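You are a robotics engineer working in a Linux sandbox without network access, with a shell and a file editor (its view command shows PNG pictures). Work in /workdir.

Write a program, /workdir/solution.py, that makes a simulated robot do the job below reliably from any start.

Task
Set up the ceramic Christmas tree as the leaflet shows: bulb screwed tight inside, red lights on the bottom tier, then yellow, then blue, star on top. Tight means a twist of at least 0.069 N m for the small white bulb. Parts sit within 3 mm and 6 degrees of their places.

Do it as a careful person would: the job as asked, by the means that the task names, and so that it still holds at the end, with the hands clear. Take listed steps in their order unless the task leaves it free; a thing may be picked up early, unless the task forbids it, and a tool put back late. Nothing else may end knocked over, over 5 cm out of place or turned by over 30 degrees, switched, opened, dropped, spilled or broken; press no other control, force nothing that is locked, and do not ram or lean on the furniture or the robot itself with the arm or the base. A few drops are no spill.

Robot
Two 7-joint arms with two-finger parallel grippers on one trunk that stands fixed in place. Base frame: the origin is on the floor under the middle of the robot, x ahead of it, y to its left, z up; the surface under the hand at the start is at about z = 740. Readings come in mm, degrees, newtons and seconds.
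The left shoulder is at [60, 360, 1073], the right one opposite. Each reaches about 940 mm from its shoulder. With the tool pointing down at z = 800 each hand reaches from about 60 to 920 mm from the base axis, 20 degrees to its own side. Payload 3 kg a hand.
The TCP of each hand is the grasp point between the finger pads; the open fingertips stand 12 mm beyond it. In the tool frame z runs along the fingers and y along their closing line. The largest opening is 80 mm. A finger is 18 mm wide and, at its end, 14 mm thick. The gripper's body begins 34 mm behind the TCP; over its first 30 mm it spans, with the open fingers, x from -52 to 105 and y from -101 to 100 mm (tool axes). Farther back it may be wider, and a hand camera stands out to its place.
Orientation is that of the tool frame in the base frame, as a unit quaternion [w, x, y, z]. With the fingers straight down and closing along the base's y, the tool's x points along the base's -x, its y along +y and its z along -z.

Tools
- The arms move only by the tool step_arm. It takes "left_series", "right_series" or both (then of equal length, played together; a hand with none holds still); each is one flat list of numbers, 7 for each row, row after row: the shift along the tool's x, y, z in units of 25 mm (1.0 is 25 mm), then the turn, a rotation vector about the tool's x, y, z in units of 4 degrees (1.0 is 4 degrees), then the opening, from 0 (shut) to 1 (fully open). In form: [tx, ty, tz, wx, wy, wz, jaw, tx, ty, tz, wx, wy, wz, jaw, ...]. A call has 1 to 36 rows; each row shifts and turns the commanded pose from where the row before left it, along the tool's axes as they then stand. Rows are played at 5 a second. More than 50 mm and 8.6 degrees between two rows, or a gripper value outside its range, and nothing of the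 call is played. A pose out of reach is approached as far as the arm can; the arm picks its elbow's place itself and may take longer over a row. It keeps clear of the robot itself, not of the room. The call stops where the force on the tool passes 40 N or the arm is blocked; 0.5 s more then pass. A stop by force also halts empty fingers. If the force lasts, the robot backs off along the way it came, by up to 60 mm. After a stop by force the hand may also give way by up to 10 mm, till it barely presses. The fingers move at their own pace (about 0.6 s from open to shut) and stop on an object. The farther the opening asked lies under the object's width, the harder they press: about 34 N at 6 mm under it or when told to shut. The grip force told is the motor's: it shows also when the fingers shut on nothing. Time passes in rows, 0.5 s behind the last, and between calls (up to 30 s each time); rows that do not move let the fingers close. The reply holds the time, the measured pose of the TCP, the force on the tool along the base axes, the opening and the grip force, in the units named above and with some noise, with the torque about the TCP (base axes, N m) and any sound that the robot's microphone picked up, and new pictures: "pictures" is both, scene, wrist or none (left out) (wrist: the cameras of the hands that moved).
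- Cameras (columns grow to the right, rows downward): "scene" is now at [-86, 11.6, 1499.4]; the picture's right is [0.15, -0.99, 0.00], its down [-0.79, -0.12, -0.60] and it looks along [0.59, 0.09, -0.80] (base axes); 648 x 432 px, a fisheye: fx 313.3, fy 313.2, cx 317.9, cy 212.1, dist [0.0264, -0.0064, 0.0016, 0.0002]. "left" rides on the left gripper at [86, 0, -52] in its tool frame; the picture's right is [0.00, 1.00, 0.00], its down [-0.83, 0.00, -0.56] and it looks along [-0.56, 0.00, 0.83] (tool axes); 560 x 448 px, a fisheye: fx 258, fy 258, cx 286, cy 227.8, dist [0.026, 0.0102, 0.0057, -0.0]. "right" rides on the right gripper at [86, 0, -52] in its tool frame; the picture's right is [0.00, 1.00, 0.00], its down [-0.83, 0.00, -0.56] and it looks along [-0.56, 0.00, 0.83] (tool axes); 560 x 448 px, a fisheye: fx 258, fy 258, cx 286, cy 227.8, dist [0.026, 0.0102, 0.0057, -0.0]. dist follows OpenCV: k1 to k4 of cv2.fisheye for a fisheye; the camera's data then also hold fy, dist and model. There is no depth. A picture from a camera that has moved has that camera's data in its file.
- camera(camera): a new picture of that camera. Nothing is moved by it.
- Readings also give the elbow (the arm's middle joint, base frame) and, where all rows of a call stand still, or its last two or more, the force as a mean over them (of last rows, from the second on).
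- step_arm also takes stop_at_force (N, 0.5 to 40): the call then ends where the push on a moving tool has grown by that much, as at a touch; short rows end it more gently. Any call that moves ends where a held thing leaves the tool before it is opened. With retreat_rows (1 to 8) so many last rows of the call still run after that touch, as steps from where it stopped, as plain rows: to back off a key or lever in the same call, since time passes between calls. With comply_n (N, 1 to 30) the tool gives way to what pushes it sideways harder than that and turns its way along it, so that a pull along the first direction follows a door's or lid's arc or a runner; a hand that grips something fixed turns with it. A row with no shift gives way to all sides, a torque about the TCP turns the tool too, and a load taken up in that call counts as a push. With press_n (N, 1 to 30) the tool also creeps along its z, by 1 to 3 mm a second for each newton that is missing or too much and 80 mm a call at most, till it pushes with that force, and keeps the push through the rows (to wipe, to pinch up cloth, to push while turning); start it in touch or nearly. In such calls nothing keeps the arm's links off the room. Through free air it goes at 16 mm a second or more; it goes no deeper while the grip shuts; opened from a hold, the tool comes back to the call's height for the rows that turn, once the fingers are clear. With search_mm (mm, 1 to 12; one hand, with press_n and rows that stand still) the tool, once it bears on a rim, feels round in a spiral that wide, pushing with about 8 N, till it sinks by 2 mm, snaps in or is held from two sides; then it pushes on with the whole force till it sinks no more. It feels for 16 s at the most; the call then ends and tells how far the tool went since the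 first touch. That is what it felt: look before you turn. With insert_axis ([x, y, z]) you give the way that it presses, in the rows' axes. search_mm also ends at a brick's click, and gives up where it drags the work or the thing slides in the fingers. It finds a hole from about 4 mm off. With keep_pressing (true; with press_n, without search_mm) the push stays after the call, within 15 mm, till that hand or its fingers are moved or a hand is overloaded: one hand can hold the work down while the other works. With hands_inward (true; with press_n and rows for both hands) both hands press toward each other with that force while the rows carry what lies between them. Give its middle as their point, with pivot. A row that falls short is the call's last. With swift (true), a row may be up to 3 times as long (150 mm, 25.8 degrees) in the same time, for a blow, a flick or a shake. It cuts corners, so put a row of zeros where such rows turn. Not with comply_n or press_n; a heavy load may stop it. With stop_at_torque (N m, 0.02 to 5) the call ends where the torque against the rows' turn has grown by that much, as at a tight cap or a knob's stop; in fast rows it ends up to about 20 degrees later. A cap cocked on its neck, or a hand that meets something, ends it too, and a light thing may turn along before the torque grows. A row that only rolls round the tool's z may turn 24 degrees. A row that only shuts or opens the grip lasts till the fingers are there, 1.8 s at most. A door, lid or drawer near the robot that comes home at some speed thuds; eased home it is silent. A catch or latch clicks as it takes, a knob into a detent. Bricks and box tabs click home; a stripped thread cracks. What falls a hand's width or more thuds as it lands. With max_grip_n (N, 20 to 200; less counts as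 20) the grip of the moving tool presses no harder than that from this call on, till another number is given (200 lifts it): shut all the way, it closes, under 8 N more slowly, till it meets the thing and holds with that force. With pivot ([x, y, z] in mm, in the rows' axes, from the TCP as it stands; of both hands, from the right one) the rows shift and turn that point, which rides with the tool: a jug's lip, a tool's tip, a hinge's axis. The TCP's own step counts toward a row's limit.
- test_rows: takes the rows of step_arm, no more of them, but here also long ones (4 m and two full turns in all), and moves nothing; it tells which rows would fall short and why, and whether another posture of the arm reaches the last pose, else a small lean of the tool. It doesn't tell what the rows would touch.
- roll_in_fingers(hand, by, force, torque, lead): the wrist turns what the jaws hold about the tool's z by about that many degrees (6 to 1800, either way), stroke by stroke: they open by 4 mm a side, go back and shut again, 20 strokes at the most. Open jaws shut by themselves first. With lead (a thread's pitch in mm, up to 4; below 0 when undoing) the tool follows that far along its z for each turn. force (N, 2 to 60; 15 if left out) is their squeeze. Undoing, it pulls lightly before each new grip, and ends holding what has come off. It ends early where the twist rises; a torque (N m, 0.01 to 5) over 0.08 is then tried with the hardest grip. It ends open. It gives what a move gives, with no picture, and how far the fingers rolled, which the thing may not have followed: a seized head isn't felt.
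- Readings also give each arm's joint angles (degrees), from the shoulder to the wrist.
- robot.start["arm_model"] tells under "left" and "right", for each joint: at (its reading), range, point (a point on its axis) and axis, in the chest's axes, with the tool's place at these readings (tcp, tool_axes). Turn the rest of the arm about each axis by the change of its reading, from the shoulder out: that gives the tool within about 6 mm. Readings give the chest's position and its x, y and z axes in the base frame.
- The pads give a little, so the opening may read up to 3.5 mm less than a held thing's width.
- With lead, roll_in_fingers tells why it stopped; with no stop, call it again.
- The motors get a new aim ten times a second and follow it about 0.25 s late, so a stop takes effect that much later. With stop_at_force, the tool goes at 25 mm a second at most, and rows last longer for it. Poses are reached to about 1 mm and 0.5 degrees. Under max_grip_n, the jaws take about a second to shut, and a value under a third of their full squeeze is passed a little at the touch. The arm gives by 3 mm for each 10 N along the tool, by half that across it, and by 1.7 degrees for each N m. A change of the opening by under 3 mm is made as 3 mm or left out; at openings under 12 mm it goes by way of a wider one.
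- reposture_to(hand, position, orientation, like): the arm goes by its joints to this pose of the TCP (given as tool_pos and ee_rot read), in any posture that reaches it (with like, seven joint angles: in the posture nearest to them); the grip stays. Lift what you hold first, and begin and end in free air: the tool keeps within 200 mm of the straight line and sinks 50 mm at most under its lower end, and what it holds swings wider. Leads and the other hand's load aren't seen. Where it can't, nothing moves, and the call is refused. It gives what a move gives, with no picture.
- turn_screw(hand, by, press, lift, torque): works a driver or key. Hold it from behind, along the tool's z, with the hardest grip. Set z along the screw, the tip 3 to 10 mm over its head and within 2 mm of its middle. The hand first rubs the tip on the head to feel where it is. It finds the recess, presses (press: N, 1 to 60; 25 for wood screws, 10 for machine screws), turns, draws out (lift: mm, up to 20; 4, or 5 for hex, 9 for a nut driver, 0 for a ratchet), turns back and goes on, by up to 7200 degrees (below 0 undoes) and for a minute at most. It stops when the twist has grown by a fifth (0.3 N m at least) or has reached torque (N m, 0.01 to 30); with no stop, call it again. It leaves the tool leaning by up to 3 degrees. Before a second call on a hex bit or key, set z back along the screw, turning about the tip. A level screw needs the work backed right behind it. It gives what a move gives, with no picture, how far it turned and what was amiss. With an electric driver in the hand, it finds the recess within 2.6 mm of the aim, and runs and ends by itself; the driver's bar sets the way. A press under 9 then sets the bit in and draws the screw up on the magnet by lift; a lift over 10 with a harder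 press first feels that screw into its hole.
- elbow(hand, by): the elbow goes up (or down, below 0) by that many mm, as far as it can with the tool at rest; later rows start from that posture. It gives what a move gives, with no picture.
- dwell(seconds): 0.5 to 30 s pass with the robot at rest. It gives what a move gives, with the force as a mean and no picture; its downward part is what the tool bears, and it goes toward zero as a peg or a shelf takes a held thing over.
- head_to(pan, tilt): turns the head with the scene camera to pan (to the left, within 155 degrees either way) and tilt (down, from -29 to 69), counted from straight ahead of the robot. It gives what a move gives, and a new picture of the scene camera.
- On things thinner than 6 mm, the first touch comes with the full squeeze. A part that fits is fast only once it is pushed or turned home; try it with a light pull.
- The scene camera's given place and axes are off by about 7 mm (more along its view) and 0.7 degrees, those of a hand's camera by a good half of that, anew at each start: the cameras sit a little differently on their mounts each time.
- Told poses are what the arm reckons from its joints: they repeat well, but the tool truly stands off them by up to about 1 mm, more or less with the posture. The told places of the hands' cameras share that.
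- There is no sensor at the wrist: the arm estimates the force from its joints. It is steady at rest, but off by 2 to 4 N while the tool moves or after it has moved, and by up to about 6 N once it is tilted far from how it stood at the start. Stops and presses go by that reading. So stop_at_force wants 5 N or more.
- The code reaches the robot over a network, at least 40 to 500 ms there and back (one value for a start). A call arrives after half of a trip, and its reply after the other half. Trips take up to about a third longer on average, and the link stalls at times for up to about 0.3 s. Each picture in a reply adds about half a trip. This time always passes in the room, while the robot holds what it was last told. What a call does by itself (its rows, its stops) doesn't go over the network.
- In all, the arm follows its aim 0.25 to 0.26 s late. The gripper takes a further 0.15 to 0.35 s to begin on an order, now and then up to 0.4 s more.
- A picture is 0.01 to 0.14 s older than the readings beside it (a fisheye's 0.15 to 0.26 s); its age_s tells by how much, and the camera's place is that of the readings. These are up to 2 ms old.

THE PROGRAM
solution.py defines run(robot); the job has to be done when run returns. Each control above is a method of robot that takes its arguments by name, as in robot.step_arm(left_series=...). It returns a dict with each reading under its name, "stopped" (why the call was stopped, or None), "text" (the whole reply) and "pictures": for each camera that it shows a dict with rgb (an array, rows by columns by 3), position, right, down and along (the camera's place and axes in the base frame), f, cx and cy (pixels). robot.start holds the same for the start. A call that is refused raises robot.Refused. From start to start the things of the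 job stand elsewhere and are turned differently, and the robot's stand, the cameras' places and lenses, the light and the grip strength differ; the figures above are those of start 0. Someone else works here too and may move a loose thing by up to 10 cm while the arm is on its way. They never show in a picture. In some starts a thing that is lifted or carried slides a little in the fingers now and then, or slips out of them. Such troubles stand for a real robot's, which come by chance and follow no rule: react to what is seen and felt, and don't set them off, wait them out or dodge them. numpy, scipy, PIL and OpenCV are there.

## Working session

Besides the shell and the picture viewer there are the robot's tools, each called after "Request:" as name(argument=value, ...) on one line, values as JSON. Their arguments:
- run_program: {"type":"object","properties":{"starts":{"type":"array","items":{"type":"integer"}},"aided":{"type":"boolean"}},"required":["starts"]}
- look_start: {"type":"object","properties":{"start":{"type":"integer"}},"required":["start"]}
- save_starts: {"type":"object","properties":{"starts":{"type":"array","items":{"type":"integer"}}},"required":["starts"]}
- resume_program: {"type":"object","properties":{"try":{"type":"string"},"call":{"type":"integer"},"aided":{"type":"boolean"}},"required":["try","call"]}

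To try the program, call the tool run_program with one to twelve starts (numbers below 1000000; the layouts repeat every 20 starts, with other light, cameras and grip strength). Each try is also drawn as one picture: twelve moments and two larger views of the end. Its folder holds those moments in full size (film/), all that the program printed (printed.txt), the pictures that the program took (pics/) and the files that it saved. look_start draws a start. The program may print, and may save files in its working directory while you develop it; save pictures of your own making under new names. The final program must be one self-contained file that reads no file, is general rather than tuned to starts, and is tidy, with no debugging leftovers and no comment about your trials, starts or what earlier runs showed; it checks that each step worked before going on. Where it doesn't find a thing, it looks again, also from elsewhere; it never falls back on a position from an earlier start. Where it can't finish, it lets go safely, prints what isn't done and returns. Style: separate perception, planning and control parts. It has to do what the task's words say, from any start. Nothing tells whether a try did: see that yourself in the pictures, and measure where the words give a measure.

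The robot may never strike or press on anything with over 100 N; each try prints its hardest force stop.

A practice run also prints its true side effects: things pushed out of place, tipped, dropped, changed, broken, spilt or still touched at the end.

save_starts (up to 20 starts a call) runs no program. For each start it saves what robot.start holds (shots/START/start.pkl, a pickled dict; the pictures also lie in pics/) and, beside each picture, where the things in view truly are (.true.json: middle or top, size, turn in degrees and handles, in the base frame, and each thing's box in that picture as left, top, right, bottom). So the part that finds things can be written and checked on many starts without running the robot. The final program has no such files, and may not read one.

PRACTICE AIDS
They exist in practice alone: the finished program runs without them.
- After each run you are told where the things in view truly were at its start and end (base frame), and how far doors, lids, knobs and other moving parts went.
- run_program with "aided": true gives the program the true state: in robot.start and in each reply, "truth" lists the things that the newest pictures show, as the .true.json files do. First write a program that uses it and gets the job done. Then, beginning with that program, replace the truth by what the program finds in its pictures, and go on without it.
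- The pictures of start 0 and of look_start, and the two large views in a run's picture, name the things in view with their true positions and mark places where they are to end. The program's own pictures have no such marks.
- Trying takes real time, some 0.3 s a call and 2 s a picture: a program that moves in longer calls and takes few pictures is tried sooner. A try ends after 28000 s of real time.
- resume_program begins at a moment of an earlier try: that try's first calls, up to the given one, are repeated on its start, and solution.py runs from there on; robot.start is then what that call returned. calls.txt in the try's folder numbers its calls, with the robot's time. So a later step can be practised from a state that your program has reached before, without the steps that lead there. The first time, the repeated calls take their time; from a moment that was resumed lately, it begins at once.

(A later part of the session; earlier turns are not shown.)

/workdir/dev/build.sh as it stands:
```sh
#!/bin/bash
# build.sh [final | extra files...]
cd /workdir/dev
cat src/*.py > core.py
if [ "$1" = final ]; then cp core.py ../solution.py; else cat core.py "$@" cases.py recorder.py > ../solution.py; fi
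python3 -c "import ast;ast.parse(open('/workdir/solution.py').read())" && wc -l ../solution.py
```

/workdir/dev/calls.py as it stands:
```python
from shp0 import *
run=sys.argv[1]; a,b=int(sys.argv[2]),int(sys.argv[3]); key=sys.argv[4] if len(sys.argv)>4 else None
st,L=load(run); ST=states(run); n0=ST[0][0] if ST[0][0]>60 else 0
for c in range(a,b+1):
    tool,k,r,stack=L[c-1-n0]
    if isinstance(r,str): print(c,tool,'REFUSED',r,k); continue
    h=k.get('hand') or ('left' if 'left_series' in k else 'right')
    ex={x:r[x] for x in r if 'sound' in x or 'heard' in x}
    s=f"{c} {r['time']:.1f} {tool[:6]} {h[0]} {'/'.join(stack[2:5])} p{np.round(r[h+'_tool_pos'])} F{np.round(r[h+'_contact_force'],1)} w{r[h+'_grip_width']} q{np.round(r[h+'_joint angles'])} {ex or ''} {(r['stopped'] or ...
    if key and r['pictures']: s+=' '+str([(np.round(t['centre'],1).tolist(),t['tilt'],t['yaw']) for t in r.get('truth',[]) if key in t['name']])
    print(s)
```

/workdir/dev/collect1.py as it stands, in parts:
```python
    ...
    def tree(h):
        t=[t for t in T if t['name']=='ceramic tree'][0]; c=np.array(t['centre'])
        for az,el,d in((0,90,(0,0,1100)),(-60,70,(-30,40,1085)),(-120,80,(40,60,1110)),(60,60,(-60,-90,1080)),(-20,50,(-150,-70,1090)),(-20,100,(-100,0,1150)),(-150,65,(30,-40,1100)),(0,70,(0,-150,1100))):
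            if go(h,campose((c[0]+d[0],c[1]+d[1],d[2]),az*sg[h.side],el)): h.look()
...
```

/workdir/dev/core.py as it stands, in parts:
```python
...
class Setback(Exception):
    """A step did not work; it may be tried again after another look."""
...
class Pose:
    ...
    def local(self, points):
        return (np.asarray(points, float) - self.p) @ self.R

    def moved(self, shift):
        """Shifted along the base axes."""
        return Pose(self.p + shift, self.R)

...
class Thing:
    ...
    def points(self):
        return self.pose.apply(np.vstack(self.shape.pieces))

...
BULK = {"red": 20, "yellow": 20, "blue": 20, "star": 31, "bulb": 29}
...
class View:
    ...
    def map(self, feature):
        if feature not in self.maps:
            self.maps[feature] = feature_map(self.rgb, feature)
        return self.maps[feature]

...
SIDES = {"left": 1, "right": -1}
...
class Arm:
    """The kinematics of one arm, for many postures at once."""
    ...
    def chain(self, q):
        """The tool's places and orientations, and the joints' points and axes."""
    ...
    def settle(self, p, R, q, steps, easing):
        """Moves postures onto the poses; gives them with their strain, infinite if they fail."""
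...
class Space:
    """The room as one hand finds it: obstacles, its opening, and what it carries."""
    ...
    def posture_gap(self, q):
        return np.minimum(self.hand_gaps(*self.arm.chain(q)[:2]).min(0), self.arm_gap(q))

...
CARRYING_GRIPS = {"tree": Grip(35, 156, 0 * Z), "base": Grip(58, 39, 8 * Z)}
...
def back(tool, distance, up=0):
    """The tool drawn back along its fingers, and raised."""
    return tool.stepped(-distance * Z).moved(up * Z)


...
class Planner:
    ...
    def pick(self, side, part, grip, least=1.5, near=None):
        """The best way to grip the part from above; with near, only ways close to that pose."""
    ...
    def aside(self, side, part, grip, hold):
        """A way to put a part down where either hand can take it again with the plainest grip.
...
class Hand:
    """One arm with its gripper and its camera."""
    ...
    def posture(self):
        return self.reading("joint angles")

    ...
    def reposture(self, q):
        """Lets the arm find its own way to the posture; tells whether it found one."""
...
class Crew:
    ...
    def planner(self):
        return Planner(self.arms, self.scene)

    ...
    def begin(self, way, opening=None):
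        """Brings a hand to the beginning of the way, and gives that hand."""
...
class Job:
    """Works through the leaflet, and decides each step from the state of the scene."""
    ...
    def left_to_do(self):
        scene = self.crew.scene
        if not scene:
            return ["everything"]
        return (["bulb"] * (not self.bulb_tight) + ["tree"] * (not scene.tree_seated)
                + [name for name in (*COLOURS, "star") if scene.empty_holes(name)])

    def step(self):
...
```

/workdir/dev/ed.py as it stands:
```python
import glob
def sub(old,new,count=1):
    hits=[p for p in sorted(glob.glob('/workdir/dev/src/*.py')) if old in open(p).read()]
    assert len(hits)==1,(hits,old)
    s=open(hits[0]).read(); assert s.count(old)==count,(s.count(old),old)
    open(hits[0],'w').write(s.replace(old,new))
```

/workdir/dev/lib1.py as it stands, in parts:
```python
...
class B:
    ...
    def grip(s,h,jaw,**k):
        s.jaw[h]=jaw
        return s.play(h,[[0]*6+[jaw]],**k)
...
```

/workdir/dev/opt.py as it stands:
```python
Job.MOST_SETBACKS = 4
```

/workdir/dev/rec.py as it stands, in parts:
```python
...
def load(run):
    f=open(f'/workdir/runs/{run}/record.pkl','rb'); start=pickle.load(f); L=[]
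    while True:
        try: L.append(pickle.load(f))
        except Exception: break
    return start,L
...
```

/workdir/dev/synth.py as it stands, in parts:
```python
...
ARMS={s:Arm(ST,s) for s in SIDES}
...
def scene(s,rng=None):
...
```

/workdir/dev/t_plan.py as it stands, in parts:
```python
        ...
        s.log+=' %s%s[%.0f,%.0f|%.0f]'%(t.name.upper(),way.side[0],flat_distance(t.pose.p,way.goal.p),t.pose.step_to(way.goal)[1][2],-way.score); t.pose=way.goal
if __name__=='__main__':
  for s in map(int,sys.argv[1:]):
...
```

```bash
cd /workdir/dev; cat src/32_finding.py
```

```text
# ---- Finding the things

def find_footprint(views, feature, pieces, height, yaws=(0,), others=()):
    """The level pose at which the pieces, seen from above, match the feature best."""
    cell = 4
    xs, ys = np.arange(*REACH_X, cell), np.arange(*REACH_Y, cell)
    share, count = vote(views, feature, grid(xs, ys, [height]), others)
    surely, maybe = (np.float32(np.where(count > 1, share, unknown)).reshape(len(xs), -1)
                     for unknown in (0, 0.7))
    half = int(np.linalg.norm(np.vstack(pieces)[:, :2], axis=1).max() / cell) + 8
    best = (0.15, None)
    for yaw in yaws:
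        inside = np.zeros((2 * half + 1, 2 * half + 1), np.float32)
        for piece in pieces:
            corners = np.int32(np.round((piece @ turn(Z, yaw).T)[:, 1::-1] / cell)) + half
            cv2.fillConvexPoly(inside, cv2.convexHull(corners), 1)
        around = cv2.dilate(inside, np.ones((11, 11))) - cv2.dilate(inside, np.ones((3, 3)))
        match = (cv2.filter2D(surely, -1, inside / inside.sum())
                 - cv2.filter2D(maybe, -1, around / around.sum()))
        i, j = np.unravel_index(match.argmax(), match.shape)
        if match[i, j] > best[0]:
            best = (match[i, j], Pose((xs[i], ys[j], 0), turn(Z, yaw)))
    if best[1] is None:
        raise Setback(f"nothing {feature} of the right size is in sight")
    return best[1]


def confirmed(views, name, pose, spread, reaches, least, others=()):
    """The thing, fitted to the views from a rough pose; it must show well enough."""
    pose, quality = fit_thing(views, Thing(name, SHAPES[name], pose), spread, reaches, others)
    if quality < least:
        raise Setback(f"the {name} is not to be seen where it was expected")
    return Thing(name, SHAPES[name], pose)


def find_tray(views):
    top = TABLE_HEIGHT + TRAY_HEIGHT
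    pose = find_footprint(views, "tan", [rack.pieces[0] for rack in RACKS], top + 12,
                          range(0, 360, 2))
    return confirmed(views, "tray", pose.moved(top * Z), (5, 5, 5, 0.01, 0.01, 1), (8, 5, 3, 2), 0.4)


def find_leaflet(views, table):
    lower_part = LEAFLET.pieces[0] * (0.12, 1, 1)
    pose = find_footprint(views, "pale", [lower_part], table + 5, range(-60, 61, 3))
    return confirmed(views, "leaflet", pose.moved(table * Z), (15, 15, 0.5, 0.01, 0.01, 4),
                     (16, 10, 5, 3), 0.4)


def find_base(views, table, others):
    pose = find_footprint(views, "pale", BASE.pieces[:1], table + 20, others=others)
    return confirmed(views, "base", pose.moved((table + 5) * Z), (8, 8, 6, 5, 5, 0.01),
                     (10, 7, 4, 3, 2), 0.6, others)


def holes_in_sight(view, tree):
    """The holes that the view looks into, from near enough to make them out."""
    mouths, above = tree.pose.apply(HOLES), tree.pose.apply(HOLES + 6 * Z)
    steep = unit(view.camera.p - mouths) @ tree.pose.axis > 0.5
    near = np.linalg.norm(view.camera.p - mouths, axis=1) < 420
    return np.flatnonzero(steep & near & view.sees(mouths) & view.sees(above, [tree]))


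def darkest_spot(view, pixel, reach):
    """The middle of the clearest hole near the pixel, or None."""
    offsets = grid(*[np.arange(-reach, reach + 0.1, 0.5)] * 2)
    values = view.sample("hole", pixel + offsets)
    best = offsets[values.argmax()]
    if values.max() < 0.2 or np.abs(best).max() == reach:
        return None
    offsets = np.round(pixel + best) + grid(*[np.arange(-2, 3)] * 2)
    values = view.sample("hole", offsets)
    return np.average(offsets, 0, np.maximum(values - 0.6 * values.max(), 0))


def fit_holes(views, tree, filled, spread, pivot, reaches):
    """The tree's pose as its empty holes show it, and the share of them that bear it out."""
    def misfit(x):
        pose = adjusted(tree.pose, x, pivot)
        return [(view.project(pose.apply(HOLE_SPOTS[k])) - pixel) * 2 for view, k, pixel in found]

    x, spread = np.zeros(6), np.array(spread, float)
    expected = [(view, k) for view in views for k in holes_in_sight(view, tree) if k not in filled]
    for reach in reaches:
        pose = adjusted(tree.pose, x, pivot)
        found = [(view, k, darkest_spot(view, view.project(pose.apply(HOLE_SPOTS[k])), reach))
                 for view, k in expected]
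        found = [sighting for sighting in found if sighting[2] is not None]
        if not found:
            return tree.pose, 0.4 / (len(expected) + 1)
        x = solve(misfit, x, spread)
    agreeing = np.sum(np.linalg.norm(misfit(x), axis=1) < 4)
    return adjusted(tree.pose, x, pivot), (agreeing + 0.4) / (len(expected) + 1)


def fit_tree(views, tree, filled, spread, pivot, error):
    """The tree's pose as its lights and then its holes show it, and how well they bear it out."""
    def edges(view, pose):
        shown = Thing("tree", TREE, pose)
        for k in filled:
            yield from edges_of(HOLE_PARTS[k], [shown])(view, seat(shown, k))

    x, by_lights = fit_edges(views, edges, lambda x, view: adjusted(tree.pose, x, pivot), spread,
                             reaches_for(views, tree.middle, (error, 3, 1.5)))
    if by_lights > 0.5:
        tree, error = Thing("tree", TREE, adjusted(tree.pose, x, pivot)), 3
        spread = np.minimum(spread, (1.5, 1.5, 1.5, 0.5, 0.5, 0.5))
    pose, by_holes = fit_holes(views, tree, filled, spread, pivot,
                               reaches_for(views, tree.middle, (error, 2)))
    return pose, max(by_lights, by_holes)


def search_tree(views, rough, heights):
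    """The few poses near the rough place at which the tree's holes or lights match best."""
    shifts, yaws = np.arange(-6, 7, 3), np.arange(0, 360, 3)
    places = grid(rough[0] + shifts, rough[1] + shifts, heights)
    turns = np.array([turn(Z, yaw) for yaw in yaws])
    scores = np.zeros((len(yaws), len(places)))
    for view, (hole, part) in itertools.product(views, zip(HOLE_SPOTS, HOLE_PARTS)):
        mouths = (turns @ hole)[:, None] + places
        middles = mouths.mean(1)
        weights = view.sees(middles) * ramp(unit(view.camera.p - middles)[:, 2], 0.4, 0.8)
        scores += weights[:, None] * np.maximum(
            view.sample("near hole", view.project(mouths)),
            view.sample(FEATURES[part], view.project(mouths + 10 * Z)))
    best = scores.max(1)
    peaks = np.flatnonzero(best == ndimage.maximum_filter1d(best, 7, mode="wrap"))
    return [Pose(places[scores[i].argmax()], turns[i]) for i in peaks[np.argsort(-best[peaks])[:4]]]


def find_tree(views, table, others, filled_before):
    """The tree, and which of its holes are filled."""
    def is_filled(tree, k):
        part = HOLE_PARTS[k]
        share, count = vote(views, FEATURES[part], seat(tree, k).apply([BULK[part] * Z]), [tree])
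        return share > 0.42 or k in filled_before and (share > 0.2 or count == 0)

    def refined(pose):
        tree = Thing("tree", TREE, pose)
        filled = {k for k in range(len(HOLES)) if is_filled(tree, k)}
        collars = [view.sample("collar", view.project(pose.apply(HOLES[[k]])))
                   for view in views for k in holes_in_sight(view, tree) if k not in filled]
        tree.pose, holes = fit_holes(views, tree, filled, (3, 3, 2, 0.5, 0.5, 2), pose.p, (6, 3))
        quality = 0.25 * holes + 0.75 * np.mean(collars or 0)
        return quality + (1 - quality) * len(filled) / len(HOLES), tree, filled

    rough = find_footprint(views, "green", TREE.pieces[:1], table + 35, others=others)
    rough = confirmed(views, "tree", rough.moved((table + 20) * Z), (15, 15, 20, 0.01, 0.01, 0.01),
                      (20, 14, 9, 5), 0.2).pose.p
    heights = table + np.array([0, TRAY_HEIGHT, TREE_SEAT, TRAY_HEIGHT + TREE_SEAT])
    poses = search_tree(views, rough, heights[np.argsort(abs(heights - rough[2]))[:2]])
    quality, tree, filled = max(map(refined, poses), key=lambda fit: fit[0])
    if quality < 0.45:
        raise Setback("the tree's holes are not to be seen")
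    return tree, filled


def find_spots(views, feature, widths, heights, others):
    """Places where blobs of such a width line up in the views, the surest first."""
    lines = []
    for view in views:
        _, _, stats, centres = cv2.connectedComponentsWithStats(np.uint8(view.map(feature) > 0.5))
        for area, ray in zip(stats[1:, cv2.CC_STAT_AREA], view.rays(centres[1:])):
            ranges = (heights - view.camera.p[2]) / min(ray[2], -0.05)
            width = np.sqrt(area) * ranges / view.focus[0]
            points = view.camera.p + ranges[:, None] * ray
            lines.append(points[(width > widths[0]) & (width < widths[1]) & (ranges < 700)
                                & (points[:, 0] > REACH_X[0])])
    spots = []
    for points in filter(len, lines):
        share, count = vote(views, feature, points)
        points = points[share * count > 1.5]
        if len(points):
            share, count = vote(views, feature, points, others)
            evidence = (share - 0.55) * count
            if evidence.max() > 0.7:
                spots.append((evidence.max(), points[evidence > 0.9 * evidence.max()].mean(0)))
    kept = []
    for _, point in sorted(spots, key=lambda spot: -spot[0]):
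        if all(np.linalg.norm(point - other) > widths[1] / 2 for other in kept):
            kept.append(point)
    return kept


def coloured_share(views, name, poses, others=()):
    """How much of a small part's inside shows its colours, at each of the poses."""
    shares = []
    for feature, piece in LOOKS[name][0]:
        core = (0.75 * piece + 0.25 * piece.mean(0))[::1 + len(piece) // 24]
        share, count = vote(views, feature, np.array([pose.apply(core) for pose in poses]), others)
        shares.append(np.where(count > 0, share, 0.7).mean(1))
    return np.mean(shares, 0)


def identify(views, name, centre, floors, others, expected=None):
    """The pose of a small part whose bulk lies about the centre, and how well it fits.

    Most likely it stands or lies on one of the floors; it may also be raised, or lean. In doubt
    it is taken to point as in the expected pose.
    """
    def posed(heading, tilt, roll, height):
        R = turn(Z, heading) @ turn(Y, tilt) @ turn(Z, roll)
        return Pose((*centre[:2], height) - BULK[name] * R[:, 2], R)

    def try_from(guess, rise, sway, favour):
        pose, quality = fit_thing(views, Thing(name, SHAPES[name], guess),
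                                  (4, 4, rise, sway, sway, 20), reaches, others)
        share = coloured_share(views, name, [pose], others)[0]
        lowest = min(Thing(name, SHAPES[name], pose).points(), key=lambda point: point[2])
        sunk = min(floors) - lowest[2]
        afloat = min(-sunk, *(other.distance(lowest) for other in others))
        favour += 0.04 * (expected is not None and angle_between(pose.axis, expected.axis) < 15)
        favour -= 0.3 * ramp(sunk, 3, 8) + 0.12 * ramp(afloat, 1.5, 3.5)
        fits.append((pose, (2 * quality + share) / 3 + favour))

    def in_doubt():
        return not any(quality > 0.9 for _, quality in fits)

    def consider(tilt, height, rise, sway, favour):
        angles = grid(np.arange(0, 360, 15) if tilt else [0], [tilt],
                      np.arange(0, 180, 15) if name == "star" else [0])
        best = angles[coloured_share(views, name, [posed(*a, height) for a in angles]).argmax()]
        if tilt == 90:
            spins = [0, 180] + [90, 270, 45, 135, 225, 315] * (favour > 0)
        else:
            spins = [0, 45, 90, 135] if name == "star" and not tilt else [0]
        for spin in spins:
            if spin in (0, 180) or not tilt or in_doubt():
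                try_from(posed(*best + (spin, 0, 0), height), rise, sway, favour)

    reaches, fits = reaches_for(views, centre, (5, 3, 1.5, 1)), []
    for floor in floors:
        for tilt, height, sway in ((0, BULK[name], 0.3), (90, LYING_HEIGHTS[name], 1)):
            if abs(floor + height - centre[2]) < 10:
                consider(tilt, floor + height, 0.5, sway, 0.03)
    if expected is not None:
        try_from(expected, 1, 1, -0.03)
    if name == "star" or in_doubt():
        consider(0, centre[2], 4, 0.5, 0)
        consider(90, centre[2], 4, 6, -0.04)
        consider(40, centre[2], 4, 20, -0.12)
    return max(fits, key=lambda fit: fit[1])


# ---- Things in the hand

def follow_hold(views, name, hold, height, others=()):
    """How a part sits in the fingers by the hand's own views, and how well they bear that out.

    They tell little along their line of sight, so that much is kept as it was.
    """
    def slid(x):
        return adjusted(hold, np.r_[x[:3] @ np.array([np.cross(Y, sight), sight, Y]), 0, x[3], 0],
                        contact)

    contact = hold.apply(height * Z)
    sight = unit(contact - CAMERA_MOUNT.p)
    x, quality = fit_edges(views, edges_of(name, others), lambda x, view: view.tool @ slid(x),
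                           (3, 0.5, 0.3, 1), reaches_for(views, views[0].tool.p, (4, 2, 1)))
    return slid(x), quality


def fit_hold(holders, name, hold, height):
    """How a part sits in the fingers by both hands' views, and how well they bear that out.

    The holders give, for each view, the pose of the hand that holds the part. That pose is less
    sure in the views of the other hand.
    """
    def place(x, view):
        shift = np.zeros(3) if view.tool is holders[view] else x[6:]
        return holders[view].moved(shift) @ adjusted(hold, x, contact)

    contact, views = hold.apply(height * Z), list(holders)
    x, quality = fit_edges(views, edges_of(name), place, (4, 0.3, 4, 0.5, 12, 0.5, 2, 2, 2),
                           reaches_for(views, holders[views[0]].apply(contact), (4, 3, 1.5, 1)))
    return adjusted(hold, x, contact), quality


def search_hold(holders, name, hold, height):
    """How a part sits in the fingers; it may have slid or swivelled, or be the wrong way round."""
    contact, starts = hold.apply(height * Z), [hold]
    for flip in (0, 180):
        guesses = [adjusted(hold, np.array([dx, 0, dz, 0, flip + angle, 0]), contact) for dx, dz, angle
                   in grid(np.arange(-9, 10, 3), np.arange(-9, 10, 3), np.arange(-60, 61, 12))]
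        shares = sum(coloured_share([view], name, [holder @ guess for guess in guesses])
                     for view, holder in holders.items())
        starts += [guesses[k] for k in np.argsort(-shares)[:4]]
    fitted, quality = max((fit_hold(holders, name, start, height) for start in starts),
                          key=lambda fit: fit[1])
    return fitted if quality > 0.4 else hold


def tree_in_hand(view, filled, hold):
    """How the tree hangs in the fingers."""
    tree = Thing("tree", TREE, view.tool @ hold)
    pose, quality = fit_tree([view], tree, filled, (1, 1, 2, 2, 2, 1), view.tool.p, 6)
    return view.tool.inverse() @ pose if quality > 0.5 else hold


class Scene:
    """What is known of the things on the table."""

    def __init__(self, views):
        """Finds the things that stay where they are; the others are left to update."""
        self.tray = find_tray(views)
        self.tray.floor = True
        self.table = Thing("table", TABLE, self.tray.pose.stepped(-TRAY_HEIGHT * Z), floor=True)
        self.racks = [Thing("rack", rack, self.tray.pose) for rack in RACKS]
        self.leaflet = find_leaflet(views, self.height)
        self.tree = self.base = None
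        self.loose, self.held, self.filled, self.bulb_in = [], [], set(), False
        self.mishaps = []       # poses of the tool, on the way to which something went wrong

    def update(self, views, held):
        """Finds anew all that can move, but for the parts that are held."""
        self.tree, self.filled = find_tree(views, self.height, [self.leaflet], self.filled)
        if self.tree_up:
            self.base = Thing("base", BASE, self.tree.pose.stepped(-TREE_SEAT * Z))
        else:
            self.base = find_base(views, self.height, [self.leaflet, self.tree])
        self.held, self.loose = [part.name for part in held], []
        for name in ("star", "bulb", *COLOURS):
            if self.missing(name):
                self.loose += self.find_parts(views, name)[:self.missing(name)]

    def find_parts(self, views, name):
        """The parts of that name that the views show apart from the known things, surest first."""
        large, small = [self.leaflet, self.tree, self.base], self.loose + self.mounted()
        found, parts = [], []
        for spot in find_spots(views, FEATURES[name], BLOB_WIDTHS[name],
                               self.height + np.arange(3, 250, 2), large):
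            open_views = [view for view in views if view.sees(spot[None], large)[0]]
            if len(open_views) < 2 or min(thing.distance(spot) for thing in large + small) < 3:
                continue
            pose, quality = self.identify(open_views, name, spot)
            part = Thing(name, SHAPES[name], pose)
            if quality > 0.45 and min(thing.distance(part.points()).min() for thing in large) > -3:
                found.append((quality, part))
        for _, part in sorted(found, key=lambda pair: -pair[0]):
            if all(other.distance(part.middle) > 2 for other in small + parts):
                parts.append(part)
        return parts

    def identify(self, views, name, point, expected=None):
        floors = {self.floor_under(point + offset) for offset in ring(7, 0, 8)}
        perch = self.tray.pose.apply(STAR_PERCH)
        if name == "star" and flat_distance(point, perch) < 12:
            point, floors = perch + BULK[name] * Z, {perch[2]}
        return identify(views, name, point, floors, self.screens, expected)

    def confirm(self, part, views):
        """Checks in a first close view that a small part is still there."""
        part.pose, quality = fit_thing(views, part, (4, 4, 0.5, 1, 1, 6),
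                                       reaches_for(views, part.middle, (7, 4, 2)), self.screens)
        if quality < 0.75 and coloured_share(views, part.name, [part.pose], self.screens)[0] < 0.3:
            raise Setback(f"the {part.name} part is not where it was")

    def level(self, thing, rises):
        """Takes a thing to stand level, that high over the floor, if it nearly does; tells if so."""
        for height in self.floor_under(thing.pose.p) + np.array(rises):
            if abs(height - thing.pose.p[2]) < 4 and thing.pose.tilt < 3:
                thing.pose = Pose((*thing.pose.p[:2], height), straightened(thing.pose).R)
                return True
        return False

    def fit(self, thing, views):
        """A thing's pose as close views show it, and how well they bear it out."""
        if thing is self.tree:
            rise, sway = (0.5, 0.1) if self.level(thing, (0, TREE_SEAT)) else (2, 1)
            return fit_tree(views, thing, self.filled, (3, 3, rise, sway, sway, 1.5), thing.pose.p, 5)
        if thing is self.base:
            rise, sway = (0.5, 0.3) if self.level(thing, (0,)) else (2, 2)
            return fit_thing(views, thing, (3, 3, rise, sway, sway, 0.01),
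                             reaches_for(views, thing.middle, (6, 3, 1.5)),
                             [self.tree, *self.mounted()])
        return self.identify(views, thing.name, thing.pose.apply(BULK[thing.name] * Z), thing.pose)

    def refind(self, thing, views):
        """Brings a thing's pose up to date. The last view must show that it is still there."""
        thing.pose, quality = self.fit(thing, views)
        if quality < 0.5 or self.fit(thing, views[-1:])[1] < 0.3:
            raise Setback(f"the {thing.name} is not where it was")

    def refine(self, part, views):
        """The same for a small part between the open fingers, if it shows in their shadow."""
        sway = 0.3 if part.pose.tilt < 5 else 1.5
        pose, quality = fit_thing(views, part, (1.5, 1.5, 0.6, sway, sway, 3),
                                  reaches_for(views, part.middle, (2, 1)), self.screens)
        if quality > 0.5:
            part.pose = pose

    def accept(self, name, hole, views):
        """Checks that a part has stayed in the place where it was let go, and notes that."""
        if name == "bulb":
            self.bulb_in = True
            return
        part = Thing(name, SHAPES[name], seat(self.tree, hole))
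        pose, quality = fit_thing(views, part, (2, 2, 3, 4, 4, 4),
                                  reaches_for(views, part.middle, (4, 2, 1)), [self.tree])
        if quality < 0.5 or np.linalg.norm(Thing(name, part.shape, pose).middle - part.middle) > 4.5:
            raise Setback(f"the {name} part doesn't sit in its hole")
        self.filled.add(hole)

    def note_mishap(self, aim):
        """Without an aim it was the planning that failed; then all poses get another chance."""
        self.mishaps = [*self.mishaps, aim] if aim else []

    @property
    def height(self):
        return self.table.pose.p[2]

    @property
    def screens(self):
        """The low things that may hide a bit of a small part."""
        return [self.tray, *self.racks]

    @property
    def tree_up(self):
        return self.tree.pose.p[2] > self.height + TREE_SEAT - 10

    @property
    def tree_seated(self):
        base_height = self.floor_under(self.tree.pose.p)
        return abs(self.tree.pose.p[2] - base_height - TREE_SEAT) < 4 and self.tree.pose.tilt < 3

    def tree_place(self):
        return Pose(self.base.pose.apply(TREE_SEAT * Z), straightened(self.tree.pose).R)

    def empty_holes(self, name):
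        return [k for k, part in enumerate(HOLE_PARTS) if part == name and k not in self.filled]

    def missing(self, name):
        """How many parts of that name are neither in their places, nor held, nor found."""
        wanted = int(not self.bulb_in) if name == "bulb" else len(self.empty_holes(name))
        return max(0, wanted - self.held.count(name) - len(self.parts(name)))

    def complete(self):
        return not any(self.missing(name) for name in BULK)

    def places(self, name):
        """The poses at which a part of that name is to be let go, by the numbers of the holes."""
        if name == "bulb":
            return {None: self.base.pose.stepped(BULB_ON_THREAD * Z)}
        return {k: seat(self.tree, k).stepped(3 * Z) for k in self.empty_holes(name)}

    def parts(self, name):
        return [part for part in self.loose if part.name == name]

    def mounted(self):
        """The parts that are in their places and can be seen."""
        parts = [Thing(HOLE_PARTS[k], SHAPES[HOLE_PARTS[k]], seat(self.tree, k)) for k in self.filled]
        if self.bulb_in and not self.tree_up:
            parts.append(Thing("bulb", BULB, self.base.pose.stepped(BULB_ON_THREAD * Z)))
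        return parts

    def things(self, without=()):
        things = [self.table, self.tray, *self.racks, self.leaflet, self.base, self.tree, *self.loose]
        return [thing for thing in things if thing not in without] + (
            [] if self.tree in without else self.mounted())

    def floor_under(self, point):
        """The height of the table or tray below the point."""
        over_tray = self.tray.distance(np.array([*point[:2], self.height + TRAY_HEIGHT / 2])) < 0
        return self.height + TRAY_HEIGHT * over_tray

    def with_tree_at(self, pose):
        """A copy of the scene, with the tree elsewhere."""
        other = copy.copy(self)
        other.tree = Thing("tree", TREE, pose)
        return other
```

```bash
cd /workdir/dev; cp -r src src_bak_033; cat > e1.py <<'EOF'
from ed import sub
sub('''    def transit(self, start, goal):
        """Postures that lead from one to the other by straight moves of the joints."""
        wanted = min(20, *self.posture_gap(np.array([start, goal]))) - 2

        def clear(*postures):
            return all(self.posture_gap(np.linspace(a, b, 2 + int(np.abs(b - a).max() / 3))).min()
                       >= wanted for a, b in zip(postures, postures[1:]))

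        def raised(q, height):
            pose = self.arm.pose(q)
            p = np.array([[*pose.p[:2], max(height, pose.p[2] + 10)]])
            return self.arm.settle(p, pose.R[None], q[None], 12, 0.0)[0][0]

        if clear(start, goal):
            return [goal]
        lowest = min(self.arm.pose(q).p[2] for q in (start, goal))
        heights = lowest + np.array([50, 100, 170, 250, 330])
        for height in heights:
            first, last = raised(start, height), raised(goal, height)
            for way in ([first], [last], [first, last]):
                if clear(start, *way, goal):
                    return [*way, goal]
        random = np.random.default_rng(0)
        for _ in range(150):
            first, last = (raised(q, random.choice(heights)) for q in (start, goal))
            between = np.clip((first + last) / 2 + random.normal(0, 25, 7), *self.arm.limits.T)
            if clear(first, between, last) and clear(start, first) and clear(last, goal):
                return [first, between, last, goal]
        raise Setback("there is no free way for the arm")
''','''    def detours(self, start, goal):
        """Ever longer lists of postures to pass between the two."""
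        def raised(q, height):
            pose = self.arm.pose(q)
            p = np.array([[*pose.p[:2], max(height, pose.p[2] + 10)]])
            return self.arm.within_limits(self.arm.settle(p, pose.R[None], q[None], 12, 0.0)[0][0])

        yield []
        lowest = min(self.arm.pose(q).p[2] for q in (start, goal))
        heights = lowest + np.array([50, 100, 170, 250, 330])
        for height in heights:
            first, last = raised(start, height), raised(goal, height)
            yield from ([first], [last], [first, last])
        random = np.random.default_rng(0)
        while True:
            first, last = (raised(q, random.choice(heights)) for q in (start, goal))
            yield [first, self.arm.within_limits((first + last) / 2 + random.normal(0, 25, 7)), last]

    def transit(self, start, goal):
        """Postures that lead from one to the other by straight moves of the joints.

        The way is to be no tighter than its ends and, if possible, wider away from them.
        """
        def clear(first, last, widening):
            q = np.linspace(first, last, 2 + int(np.abs(last - first).max() / 3))
            away = np.linalg.norm(self.arm.chain(q)[0][:, None] - places, axis=2)
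            wanted = np.minimum(20, (gaps + widening * away).min(1)) - 2
            return (self.posture_gap(q) >= wanted).all()

        ends = np.array([start, goal])
        places, gaps = self.arm.chain(ends)[0], self.posture_gap(ends)
        for widening, count in ((0.1, 40), (0, 160)):
            for way in itertools.islice(self.detours(start, goal), count):
                if all(clear(*leg, widening) for leg in itertools.pairwise([start, *way, goal])):
                    return [*way, goal]
        raise Setback("there is no free way for the arm")
''')
sub('''    def balls(self, q):''','''    def within_limits(self, q):
        return np.clip(q, *self.limits.T)

    def balls(self, q):''')
sub('''    def solve(self, p, R):
        """The least''','''    def swivel(self, start, goal, step):
        """Postures in small steps from one to the other, all with the tool where the goal has it."""
        q = np.linspace(start, goal, 2 + int(np.abs(goal - start).max() / step))[1:]
        p, R, _, _ = self.chain(np.tile(goal, (len(q), 1)))
        q, strain = self.settle(p, R, q, 10, 0.0)
        return q[np.isfinite(strain)]

    def solve(self, p, R):
        """The least''')
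sub('''            if np.abs(self.posture - last).max() > 12:
                self.reposture(last)
''','''            if np.abs(self.posture - last).max() > 12:      # the arm has chosen another elbow
                for q in self.arm.swivel(self.posture, last, 20):
                    self.reposture(q)
''')
sub('''        for goal in postures:
            count = 1 + int(np.abs(goal - self.posture)[:6].max() / self.LONGEST_SWING)
            for first, last in itertools.pairwise(np.linspace(self.posture, goal, count + 1)):
''','''        for start, goal in itertools.pairwise([self.posture, *postures]):
            count = 1 + int(np.abs(goal - start)[:6].max() / self.LONGEST_SWING)
            for first, last in itertools.pairwise(np.linspace(start, goal, count + 1)):
''')
EOF
python3 e1.py; ./build.sh devlog.py opt.py; cat > x1.py <<'EOF'
from shp0 import *
import glob
n=0; D=[]; N=[]
for run in sorted(glob.glob('/workdir/runs/03[123]_*')):
    run=run.split('/')[-1]
    st,L=load(run); out=[]
    arms={h:C.Arm(st,h) for h in ('left','right')}
    for i,(tool,k,r,stack) in enumerate(L):
        if tool=='reposture_to' and not isinstance(r,str):
            h=k['hand']
            prev=[x for x in L[:i] if not isinstance(x[2],str)]
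            if not prev: continue
            prev=prev[-1][2]
            if np.linalg.norm(np.array(prev[h+'_tool_pos'])-k['position'])<45 and L[i-1][0]=='step_arm' and 'swing' in L[i-1][3]:
                a,b=np.array(prev[h+'_joint angles']),np.array(k['like'])
                Q=[a,*arms[h].swivel(a,b,20)]; dev=0
                for u,v in zip(Q,Q[1:]):
                    p,R,P,A=arms[h].chain(np.linspace(u,v,11))
                    dev=max(dev,np.linalg.norm(p-np.linspace(p[0],p[-1],11),axis=1).max())
                D.append(dev); N.append(len(Q)-1)
                if dev>9 or np.abs(Q[-1]-b).max()>1: print(run[-2:],i+1,h[0],round(dev),np.round(Q).astype(int).tolist(),np.round(b))
print(np.percentile(D,[50,90,99,100]),np.bincount(N))
EOF
export OMP_NUM_THREADS=1 OPENBLAS_NUM_THREADS=1; python3 x1.py
```

```text
2364 ../solution.py
41 276 r 15 [[-25, 42, 71, 130, -68, 51, -79], [-9, 24, 52, 132, -49, 36, -89]] [ -9.  24.  52. 132. -49.  36. -89.]
44 265 r 10 [[-34, 43, 66, 110, -39, 49, 13], [-21, 30, 50, 111, -19, 42, 1], [-2, 23, 29, 112, -2, 41, -10]] [ -2.  23.  29. 112.  -2.  41. -10.]
44 345 r 19 [[-97, 14, 98, 138, -51, 62, 10], [-99, 11, 100, 138, -48, 60, 8], [-70, -6, 69, 140, -32, 50, -4], [-52, -3, 52, 140, -35, 52, -1], [-36, -3, 36, 140, -37, 52, 0]] [-36.  -3.  36. 140. -37.  52.  -0.]
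44 430 l 11 [[-31, 29, 55, 138, -111, 10, 79], [-48, 48, 71, 141, -110, 27, 66]] [ -48.   48.   71.  141. -110.   27.   66.]
44 441 l 13 [[-35, 52, 64, 126, -74, 49, 19], [-20, 36, 46, 128, -57, 34, 11]] [-20.  36.  46. 128. -57.  34.  11.]
47 144 r 15 [[-26, 20, 63, 141, -35, 4, 3], [-39, 38, 75, 135, -74, 19, 30], [-43, 54, 82, 134, -86, 34, 34]] [-43.  54.  82. 134. -86.  34.  34.]
48 250 r 13 [[18, 14, 15, 132, -47, 8, 50], [-14, 20, 48, 129, -68, 16, 63], [-27, 28, 63, 128, -78, 25, 68]] [-27.  28.  63. 128. -78.  25.  68.]
59 425 r 15 [[1, 35, 24, 113, -61, 8, 46], [-19, 46, 47, 111, -82, 22, 55]] [-19.  46.  47. 111. -82.  22.  55.]
61 238 r 2 [[-45, 47, 103, 118, -47, 110, -181], [-51, 32, 102, 119, -38, 101, -190]] [  -4.   -5.   42.  122.  -14.   86. -213.]
62 183 l 13 [[-93, -7, 104, 130, 13, 80, -133], [-68, 10, 81, 130, -1, 79, -121], [-73, 29, 89, 129, -16, 81, -107]] [ -73.   29.   89.  129.  -16.   81. -107.]
77 312 r 9 [[-88, 9, 115, 153, -81, 4, 70], [-71, 28, 99, 153, -91, 20, 71]] [-71.  28.  99. 153. -91.  20.  71.]
[ 2.21501499  5.31485195 11.9625575  18.62757362] [  0 296 306  26   2   0   1]
```

```bash
cd /workdir/dev; export OMP_NUM_THREADS=1 OPENBLAS_NUM_THREADS=1; sed -i 's/self.arm.swivel(self.posture, last, 20)/self.arm.swivel(self.posture, last, 15)/' src/50_control.py; awk '$1>=545' ../runs/033_start90/log.txt | cut -c1-150; python3 calls.py 033_start90 555 561 star
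```

```text
 545  1091    feel short (-0.0,0.4,-1.0) dF(-0.3,-2.1,0.2)
 546  1092    follow (0.0,-0.0,-0.2) q0.79
 550  1098    accepted 9 q0.81
 550  1098 TAKE star right g0 (689,-282,779) t0 s-0.3
 556  1112    confirm star d(1.7,4.4,0.1) t0.7 q0.85 err(0.8,2.5,-0.9) tt0
 557  1114    refind star d(-0.7,0.6,1.2) t0.3 q0.86 err(0.2,3.1,0.3) tt0
 559  1118    feel short (2.9,-12.7,23.0) dF(0.7,-0.6,0.3)
 559  1118 !! the fingers met something at the star part q0.86
 561  1122    feel short (0.8,-0.4,0.3) dF(-0.1,1.9,1.0)
 563  1127 SURVEY
 587  1169    tray (639.3,78.9,749.3) tree (691.2,48.3,783.0) base (691.2,48.2,749.0) loose 1 filled 12
 587  1169 TAKE star right g0 (690,-281,779) t0 s-1.1
 593  1188    confirm star d(-0.3,-3.1,-0.0) t0.9 q0.84 err(-0.1,-4.1,-1.1) tt0
 594  1189    refind star d(0.8,3.7,1.3) t0.3 q0.87 err(0.1,-0.7,0.2) tt0
 596  1194    feel short (-0.2,-0.3,0.5) dF(-0.8,1.4,-0.3)
 597  1195    refine star d(-0.3,0.5,0.3) t0.1 q0.83 err(0.0,-0.2,0.5) tt0
 598  1197    grasp w8.6 off(0.6,-0.0,0.3) a0.1
 600  1200  INSERT
 604  1208    refind tree d(1.0,-1.0,0.3) t0.0 q0.76 err(0.2,-1.8,0.8) tt0
 604  1208    follow (0.2,-0.1,-0.2) q0.88
 607  1212    feel short (-0.3,0.4,-0.6) dF(1.9,0.2,0.5)
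 608  1213    follow (0.3,0.1,0.0) q0.87
 612  1220    accepted 12 q0.96
 614  1224 SURVEY
 638  1264    tray (639.3,78.9,749.3) tree (690.5,46.8,783.3) base (690.5,46.8,749.3) loose 0 filled 13
555 1111.1 step_a r call/play/move p[ 694. -340.  881.] F[-0.7 -2.1 -0.3] w18.0 q[ -15.   32.   11.  104.   30.   53. -120.]  
556 1112.4 step_a r call/play/move p[ 693. -339.  883.] F[-1.2 -2.2 -0.7] w18.0 q[ -15.   32.   11.  104.   30.   53. -120.]   [([690.0, -280.0, 780.0], 0, -90.0)]
557 1114.2 step_a r call/play/move p[ 691. -304.  823.] F[-0.5 -0.8  0.2] w18.0 q[ -12.   38.   12.  104.   31.   46. -120.]   [([690.0, -280.0, 780.0], 0, -90.0)]
558 1117.1 step_a r call/play/move p[ 694. -294.  815.] F[-1.5 -2.5 -1.1] w18.0 q[ -12.   42.   13.   99.   26.   52. -125.]  
559 1118.4 step_a r call/play/feel p[ 694. -292.  812.] F[-0.8 -3.1 -0.8] w18.0 q[ -12.   42.   13.   99.   26.   51. -125.]  stopped in row 3 (right hand): the force
560 1119.7 step_a r call/play/set_opening p[ 694. -292.  812.] F[-0.8 -3.1 -0.9] w23.8 q[ -12.   42.   13.   99.   26.   51. -125.]  
561 1122.4 step_a r call/play/feel p[ 701. -316.  855.] F[-0.9 -1.2  0.1] w23.8 q[ -14.   38.   13.   98.   25.   57. -124.]  
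```

```bash
cd /workdir/dev; for s in 90 51 53 48 44 47 54 59 61 62 77 98; do echo "== $s  TAKE $(grep -c TAKE ../runs/033_start$s/log.txt) STATION $(grep -c STATION ../runs/033_start$s/log.txt) ASIDE $(grep -c ASIDE ../runs/033_start$s/log.txt) CARRY $(grep -c CARRY ../runs/033_start$s/log.txt)"; awk '/feel short/ {split($5,a,/[(,)]/); if (a[4]>1.8) print}' ../runs/033_start$s/log.txt | cut -c1-80 | tr '\n' ';' | sed 's/  */ /g; s/feel short//g'; echo; done
```

```text
== 90  TAKE 17 STATION 3 ASIDE 1 CARRY 4
 81 249  (0.0,-0.0,5.8) dF(0.9,-1.0,1.7); 101 304  (0.7,0.4,6.2) dF(-0.4,0.3,1.8); 225 523  (0.7,1.0,5.3) dF(-1.9,1.4,9.3); 276 607  (1.2,0.0,5.9) dF(-1.3,0.1,0.1); 390 809  (0.5,-0.9,3.6) dF(0.3,-1.4,6.6); 519 1051  (-0.1,0.6,3.4) dF(-0.8,0.5,6.0); 559 1118  (2.9,-12.7,23.0) dF(0.7,-0.6,0.3);
== 51  TAKE 15 STATION 3 ASIDE 1 CARRY 1
 84 168  (0.6,-0.1,2.9) dF(-1.1,-1.9,-1.5); 102 273  (0.7,1.2,4.8) dF(1.0,0.6,3.0); 117 305  (-0.1,-0.1,5.0) dF(-0.3,0.2,1.1); 213 454  (0.1,-0.5,3.6) dF(2.2,0.9,-1.6); 351 681  (1.1,-1.0,3.3) dF(2.7,-1.1,-0.2);
== 53  TAKE 14 STATION 1 ASIDE 0 CARRY 3
 84 242  (-0.0,0.1,5.5) dF(-0.2,-0.4,0.7); 134 360  (-0.0,0.6,5.9) dF(1.7,0.9,-0.1); 287 600  (0.4,-0.2,5.2) dF(-0.9,-0.2,4.5);
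== 48  TAKE 15 STATION 4 ASIDE 1 CARRY 2
 105 277  (0.2,-0.6,5.6) dF(0.0,-0.6,-1.2); 120 308  (0.6,0.2,4.8) dF(0.6,0.8,2.5); 174 396  (1.4,0.8,2.1) dF(0.6,3.1,3.6); 276 569  (-0.0,0.3,5.3) dF(-1.5,-0.5,4.4);
== 44  TAKE 15 STATION 2 ASIDE 1 CARRY 2
 79 256  (-0.9,0.2,6.2) dF(-0.1,-1.8,0.7); 94 297  (0.0,-0.1,5.3) dF(-1.5,-0.6,1.7); 197 490  (-0.1,0.8,5.8) dF(0.1,1.1,1.0); 360 803  (1.2,1.2,5.3) dF(-0.8,3.0,9.8);
== 47  TAKE 14 STATION 0 ASIDE 0 CARRY 1
 86 265  (0.9,0.1,6.2) dF(-1.1,1.4,0.3); 103 304  (-0.3,0.6,5.5) dF(-0.2,0.6,-1.2);
== 54  TAKE 19 STATION 8 ASIDE 3 CARRY 1
 64 150  (0.3,-0.4,2.8) dF(-0.9,-0.9,3.8); 83 255  (0.2,0.2,6.4) dF(1.3,-0.6,1.5); 101 300  (0.3,0.0,6.2) dF(0.0,1.3,2.8); 178 441  (0.4,1.3,4.8) dF(1.1,-1.6,3.3); 389 874  (1.0,-0.2,7.2) dF(-0.2,-0.3,0.3); 624 1319  (0.5,-1.0,7.9) dF(0.2,-1.2,-0.6);
== 59  TAKE 14 STATION 3 ASIDE 0 CARRY 1
 106 334  (0.2,0.1,6.0) dF(0.6,-0.9,2.0); 124 384  (0.3,0.3,5.8) dF(0.1,-0.5,2.6); 503 1154  (0.3,-0.1,5.9) dF(-0.5,-1.3,-0.3);
== 61  TAKE 19 STATION 1 ASIDE 5 CARRY 2
 89 264  (0.1,0.3,5.3) dF(-0.1,0.2,-0.1); 167 412  (0.1,0.6,4.8) dF(-0.7,-0.5,1.7); 345 753  (0.1,-0.3,5.4) dF(-0.5,0.4,4.2);
== 62  TAKE 21 STATION 4 ASIDE 6 CARRY 2
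 113 338  (0.2,0.1,6.6) dF(1.5,-0.6,2.1); 199 527  (-0.4,-0.1,6.3) dF(0.8,-0.5,2.2); 278 718  (-0.2,1.2,7.2) dF(-0.2,-0.5,0.4); 460 1097  (0.6,-0.4,6.4) dF(0.3,-1.4,0.3); 636 1452  (0.2,-0.6,7.5) dF(0.3,0.2,-0.1); 680 1548  (0.6,-1.0,4.8) dF(-1.5,-0.8,9.5);
== 77  TAKE 16 STATION 4 ASIDE 2 CARRY 1
 128 358  (0.0,0.2,5.6) dF(-0.4,-0.9,0.3); 143 394  (-0.1,-0.5,4.1) dF(0.2,-0.2,2.3); 183 474  (0.2,0.2,7.0) dF(-0.2,-0.9,-0.2);
== 98  TAKE 20 STATION 2 ASIDE 6 CARRY 2
 127 354  (0.1,-0.4,6.0) dF(1.9,-1.9,1.3); 239 625  (-0.0,0.1,5.4) dF(-0.2,0.2,1.0);
```

```bash
cd /workdir/dev; export OMP_NUM_THREADS=1 OPENBLAS_NUM_THREADS=1; ./build.sh devlog.py opt.py; cat > t_tr.py <<'EOF'
from t_plan import *
import t_plan
class KinHand:
    def __init__(s,side): s.side=side; s.load=None; s.arm=ARMS[side]; s.posture=s.arm.rest.copy(); s.width=20
    pose=property(lambda s:s.arm.pose(s.posture))
    carried=Hand.carried
    def set_opening(s,o): s.width=o
    def follow(s,qs): STAT.append(len(qs)); s.posture=qs[-1]
    def go(s,*poses):
        for p in poses: s.posture=s.arm.settle(p.p[None],p.R[None],s.posture[None],10,0.0)[0][0]
STAT=[]; TT=[]
_tr=Space.transit
def tr(s,a,b):
    t=time.time(); r=_tr(s,a,b); TT.append(time.time()-t); return r
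Space.transit=tr
class KinCrew(FakeCrew):
    def __init__(s,S): super().__init__(S); s.hands={k:KinHand(k) for k in SIDES}
    def take(s,pick,grip):
        h=s.begin(pick,grip.opening); h.go(pick.route[1],pick.route[-1],pick.route[-1].moved(50*Z)); h.width=grip.width
        return super().take(pick,grip)
    def insert(s,h):
        put=s.planner.put(h.side,h.load.name,h.grip,h.hold,0.3)
        if put: s.begin(put); h.go(put.route[1],put.route[-1],put.route[1],put.route[0]); h.width=h.grip.opening
        return super().insert(h)
    def put_aside(s,h):
        w=s.planner.aside(h.side,h.load,h.grip,h.hold)
        if w: s.begin(w); h.go(w.route[-1],w.route[0]); h.width=h.grip.opening
        return super().put_aside(h)
    def carry(s,t,way,lift,on_base=False):
        h=s.begin(way,CARRYING_GRIPS[t.name].opening); h.go(*way.route[1:],back(way.route[-1],110)); super().carry(t,way,lift,on_base)
def play(S,label):
    STAT.clear(); TT.clear()
    J=Job.__new__(Job); J.crew=KinCrew(S); J.base_checked=J.bulb_tight=False; t0=time.time(); msg=''
    try:
        for _ in range(70):
            if not J.left_to_do(): break
            J.step()
        else: msg=' LOOP '+J.crew.log[-200:]
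    except Setback as e: msg=' !!! '+str(e)+' after'+J.crew.log[-150:]
    print(label,np.bincount(STAT),'slowest %.1f'%max(TT or [0]),'asides',J.crew.log.count('ASIDE'),'trees',J.crew.log.count('TREE'),msg,'%.0fs'%(time.time()-t0),flush=True)
    return J
if __name__=='__main__':
  for s in map(int,sys.argv[1:]): play(scene(s%20,np.random.default_rng(s)),s)
EOF
(python3 t_tr.py $(seq 20 29) > o1.txt 2>&1 &) ; python3 t_tr.py $(seq 30 39) > o2.txt 2>&1; sleep 30; cat o1.txt o2.txt | cut -c1-300
```

```text
2364 ../solution.py
20 [ 0 27  7  7] slowest 0.4 asides 2 trees 1  22s
21 [ 0 35  7  8] slowest 0.5 asides 5 trees 2  38s
22 [ 0 30 10  6] slowest 0.3 asides 5 trees 2  34s
23 [ 0 36  7  4] slowest 0.5 asides 2 trees 3  24s
24 [ 0 27  7  5] slowest 0.2 asides 0 trees 2  15s
25 [ 0 25  4  9] slowest 0.3 asides 1 trees 1  23s
26 [ 0 27  3  6] slowest 0.6 asides 0 trees 1  15s
27 [ 0 26  8  5] slowest 0.3 asides 1 trees 1  18s
28 [ 0 18 12  5] slowest 0.4 asides 0 trees 2  18s
29 [ 0 30  8  3] slowest 0.3 asides 0 trees 4  21s
30 [ 0 29  8  4] slowest 0.4 asides 1 trees 4  19s
31 [ 0 24  8  4] slowest 0.3 asides 1 trees 1  17s
32 [ 0 24  5  7] slowest 0.3 asides 0 trees 4  24s
33 [ 0 27  9  3] slowest 0.4 asides 0 trees 2  17s
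34 [ 0 23  7  6] slowest 0.4 asides 0 trees 1  14s
35 [ 0 26 10  6] slowest 0.4 asides 1 trees 2  20s
36 [ 0 23  7  9] slowest 0.4 asides 0 trees 5  22s
37 [ 0 27  6  4  1] slowest 0.4 asides 2 trees 1  22s
38 [ 0 35 13  7] slowest 0.4 asides 7 trees 2  44s
39 [ 0 22  6  6] slowest 0.6 asides 0 trees 1  14s
```

```bash
cd /workdir/dev; export OMP_NUM_THREADS=1 OPENBLAS_NUM_THREADS=1; cat > x1.py <<'EOF'
import synth
from synth import *
synth.JIT=0
im=np.full((4*330,5*400,3),255,np.uint8)
col={'red':(0,0,255),'yellow':(0,190,220),'blue':(255,0,0),'star':(0,120,255),'bulb':(120,120,120),'base':(0,0,0),'tree':(0,150,0),'rack':(90,140,170),'tray':(150,150,150),'leaflet':(200,0,200)}
for s in range(20):
    S=scene(s); ox,oy=(s%5)*400,(s//5)*330
    px=lambda P:np.int32(np.c_[ox+200-(P[:,1]-60)*0.38, oy+320-(P[:,0]-250)*0.38])
    for t in [S.tray,*S.racks,S.leaflet,S.base,S.tree,*S.loose]:
        h=cv2.convexHull(px(t.points())); cv2.polylines(im,[h],True,col[t.name],1)
        if t.name in BULK: cv2.fillPoly(im,[h],col[t.name])
    cv2.putText(im,str(s),(ox+5,oy+20),0,0.6,(0,0,0),2)
    print(s,np.round(S.tray.pose.p[:2]),np.round(S.tray.pose.local(S.base.pose.p)[:2]),np.round(S.tray.pose.local(S.tree.pose.p)[:2]),[(t.name[:2],np.round(S.tray.pose.local(t.middle)).astype(int).tolist(),round(t.pose.tilt)) for t in S.loose if t.pose.tilt>20 or t.name=='bulb'])
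cv2.imwrite('a.png',im)
EOF
python3 x1.py
```

```text
0 [590.  30.] [-38. -37.] [-96. 189.] [('bu', [85, 167, 10], 90)]
1 [590. 180.] [  1. -70.] [-71. 199.] [('re', [-128, -176, 6], 90), ('bu', [1, 336, 10], 90)]
2 [679. 211.] [-20.  -0.] [-87. 217.] [('re', [124, -390, 6], 90), ('bu', [57, 348, 10], 90)]
3 [581.  89.] [59. 19.] [-84. 240.] [('re', [148, -270, -3], 90), ('bu', [63, 185, 10], 90)]
4 [635.   5.] [-17.   1.] [ 41. 286.] [('bu', [-4, 92, 10], 90)]
5 [640. 130.] [-94. -11.] [ 53. 221.] [('ye', [70, -503, -3], 90), ('bu', [-6, 361, 10], 90)]
6 [593.  76.] [-134.   41.] [ 56. 123.] [('bu', [-19, 413, 10], 90)]
7 [569.  98.] [-50.  28.] [ 21. 259.] [('bu', [-104, 152, 11], 90)]
8 [587.  40.] [40. 26.] [  0. 199.] [('ye', [-155, 52, -3], 90), ('bu', [14, 357, 10], 90)]
9 [639. 167.] [ 85. -36.] [ 23. 199.] [('re', [-186, 29, -3], 90), ('bu', [-169, 221, 2], 88)]
10 [640.  80.] [ 52. -31.] [ 39. 186.] [('ye', [-45, -197, 6], 90), ('bu', [-177, 219, 2], 88)]
11 [590. -20.] [-96. -12.] [-110.  201.] [('bl', [154, -104, -3], 90), ('bu', [-27, 405, 10], 90)]
12 [640. 130.] [ 67. 127.] [ 58. 350.] [('ye', [116, -87, 6], 90), ('bu', [-94, 255, 10], 90)]
13 [590.  30.] [ 39. -57.] [ -3. 252.] [('re', [-45, -268, 6], 90), ('bu', [3, 454, 2], 90)]
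14 [597. -15.] [-16.  -0.] [ -4. 193.] [('bl', [-44, -206, 6], 90), ('bu', [-76, 410, 10], 90)]
15 [590.  95.] [35. -9.] [ 42. 206.] [('ye', [166, -339, -3], 90), ('bu', [-187, 164, 2], 88)]
16 [645. 181.] [72. -2.] [-41. 210.] [('bu', [38, 374, 10], 90)]
17 [596. -13.] [-90.   0.] [  6. 215.] [('re', [-174, -286, -3], 90), ('bl', [144, -70, -2], 102), ('bu', [-28, 375, 10], 90)]
18 [590.  60.] [-12.  -8.] [-25. 230.] [('re', [201, -267, -3], 90), ('bu', [-29, 388, 10], 90)]
19 [601.  82.] [-91. -55.] [ 36. 221.] [('bu', [-117, 133, 10], 90)]
```

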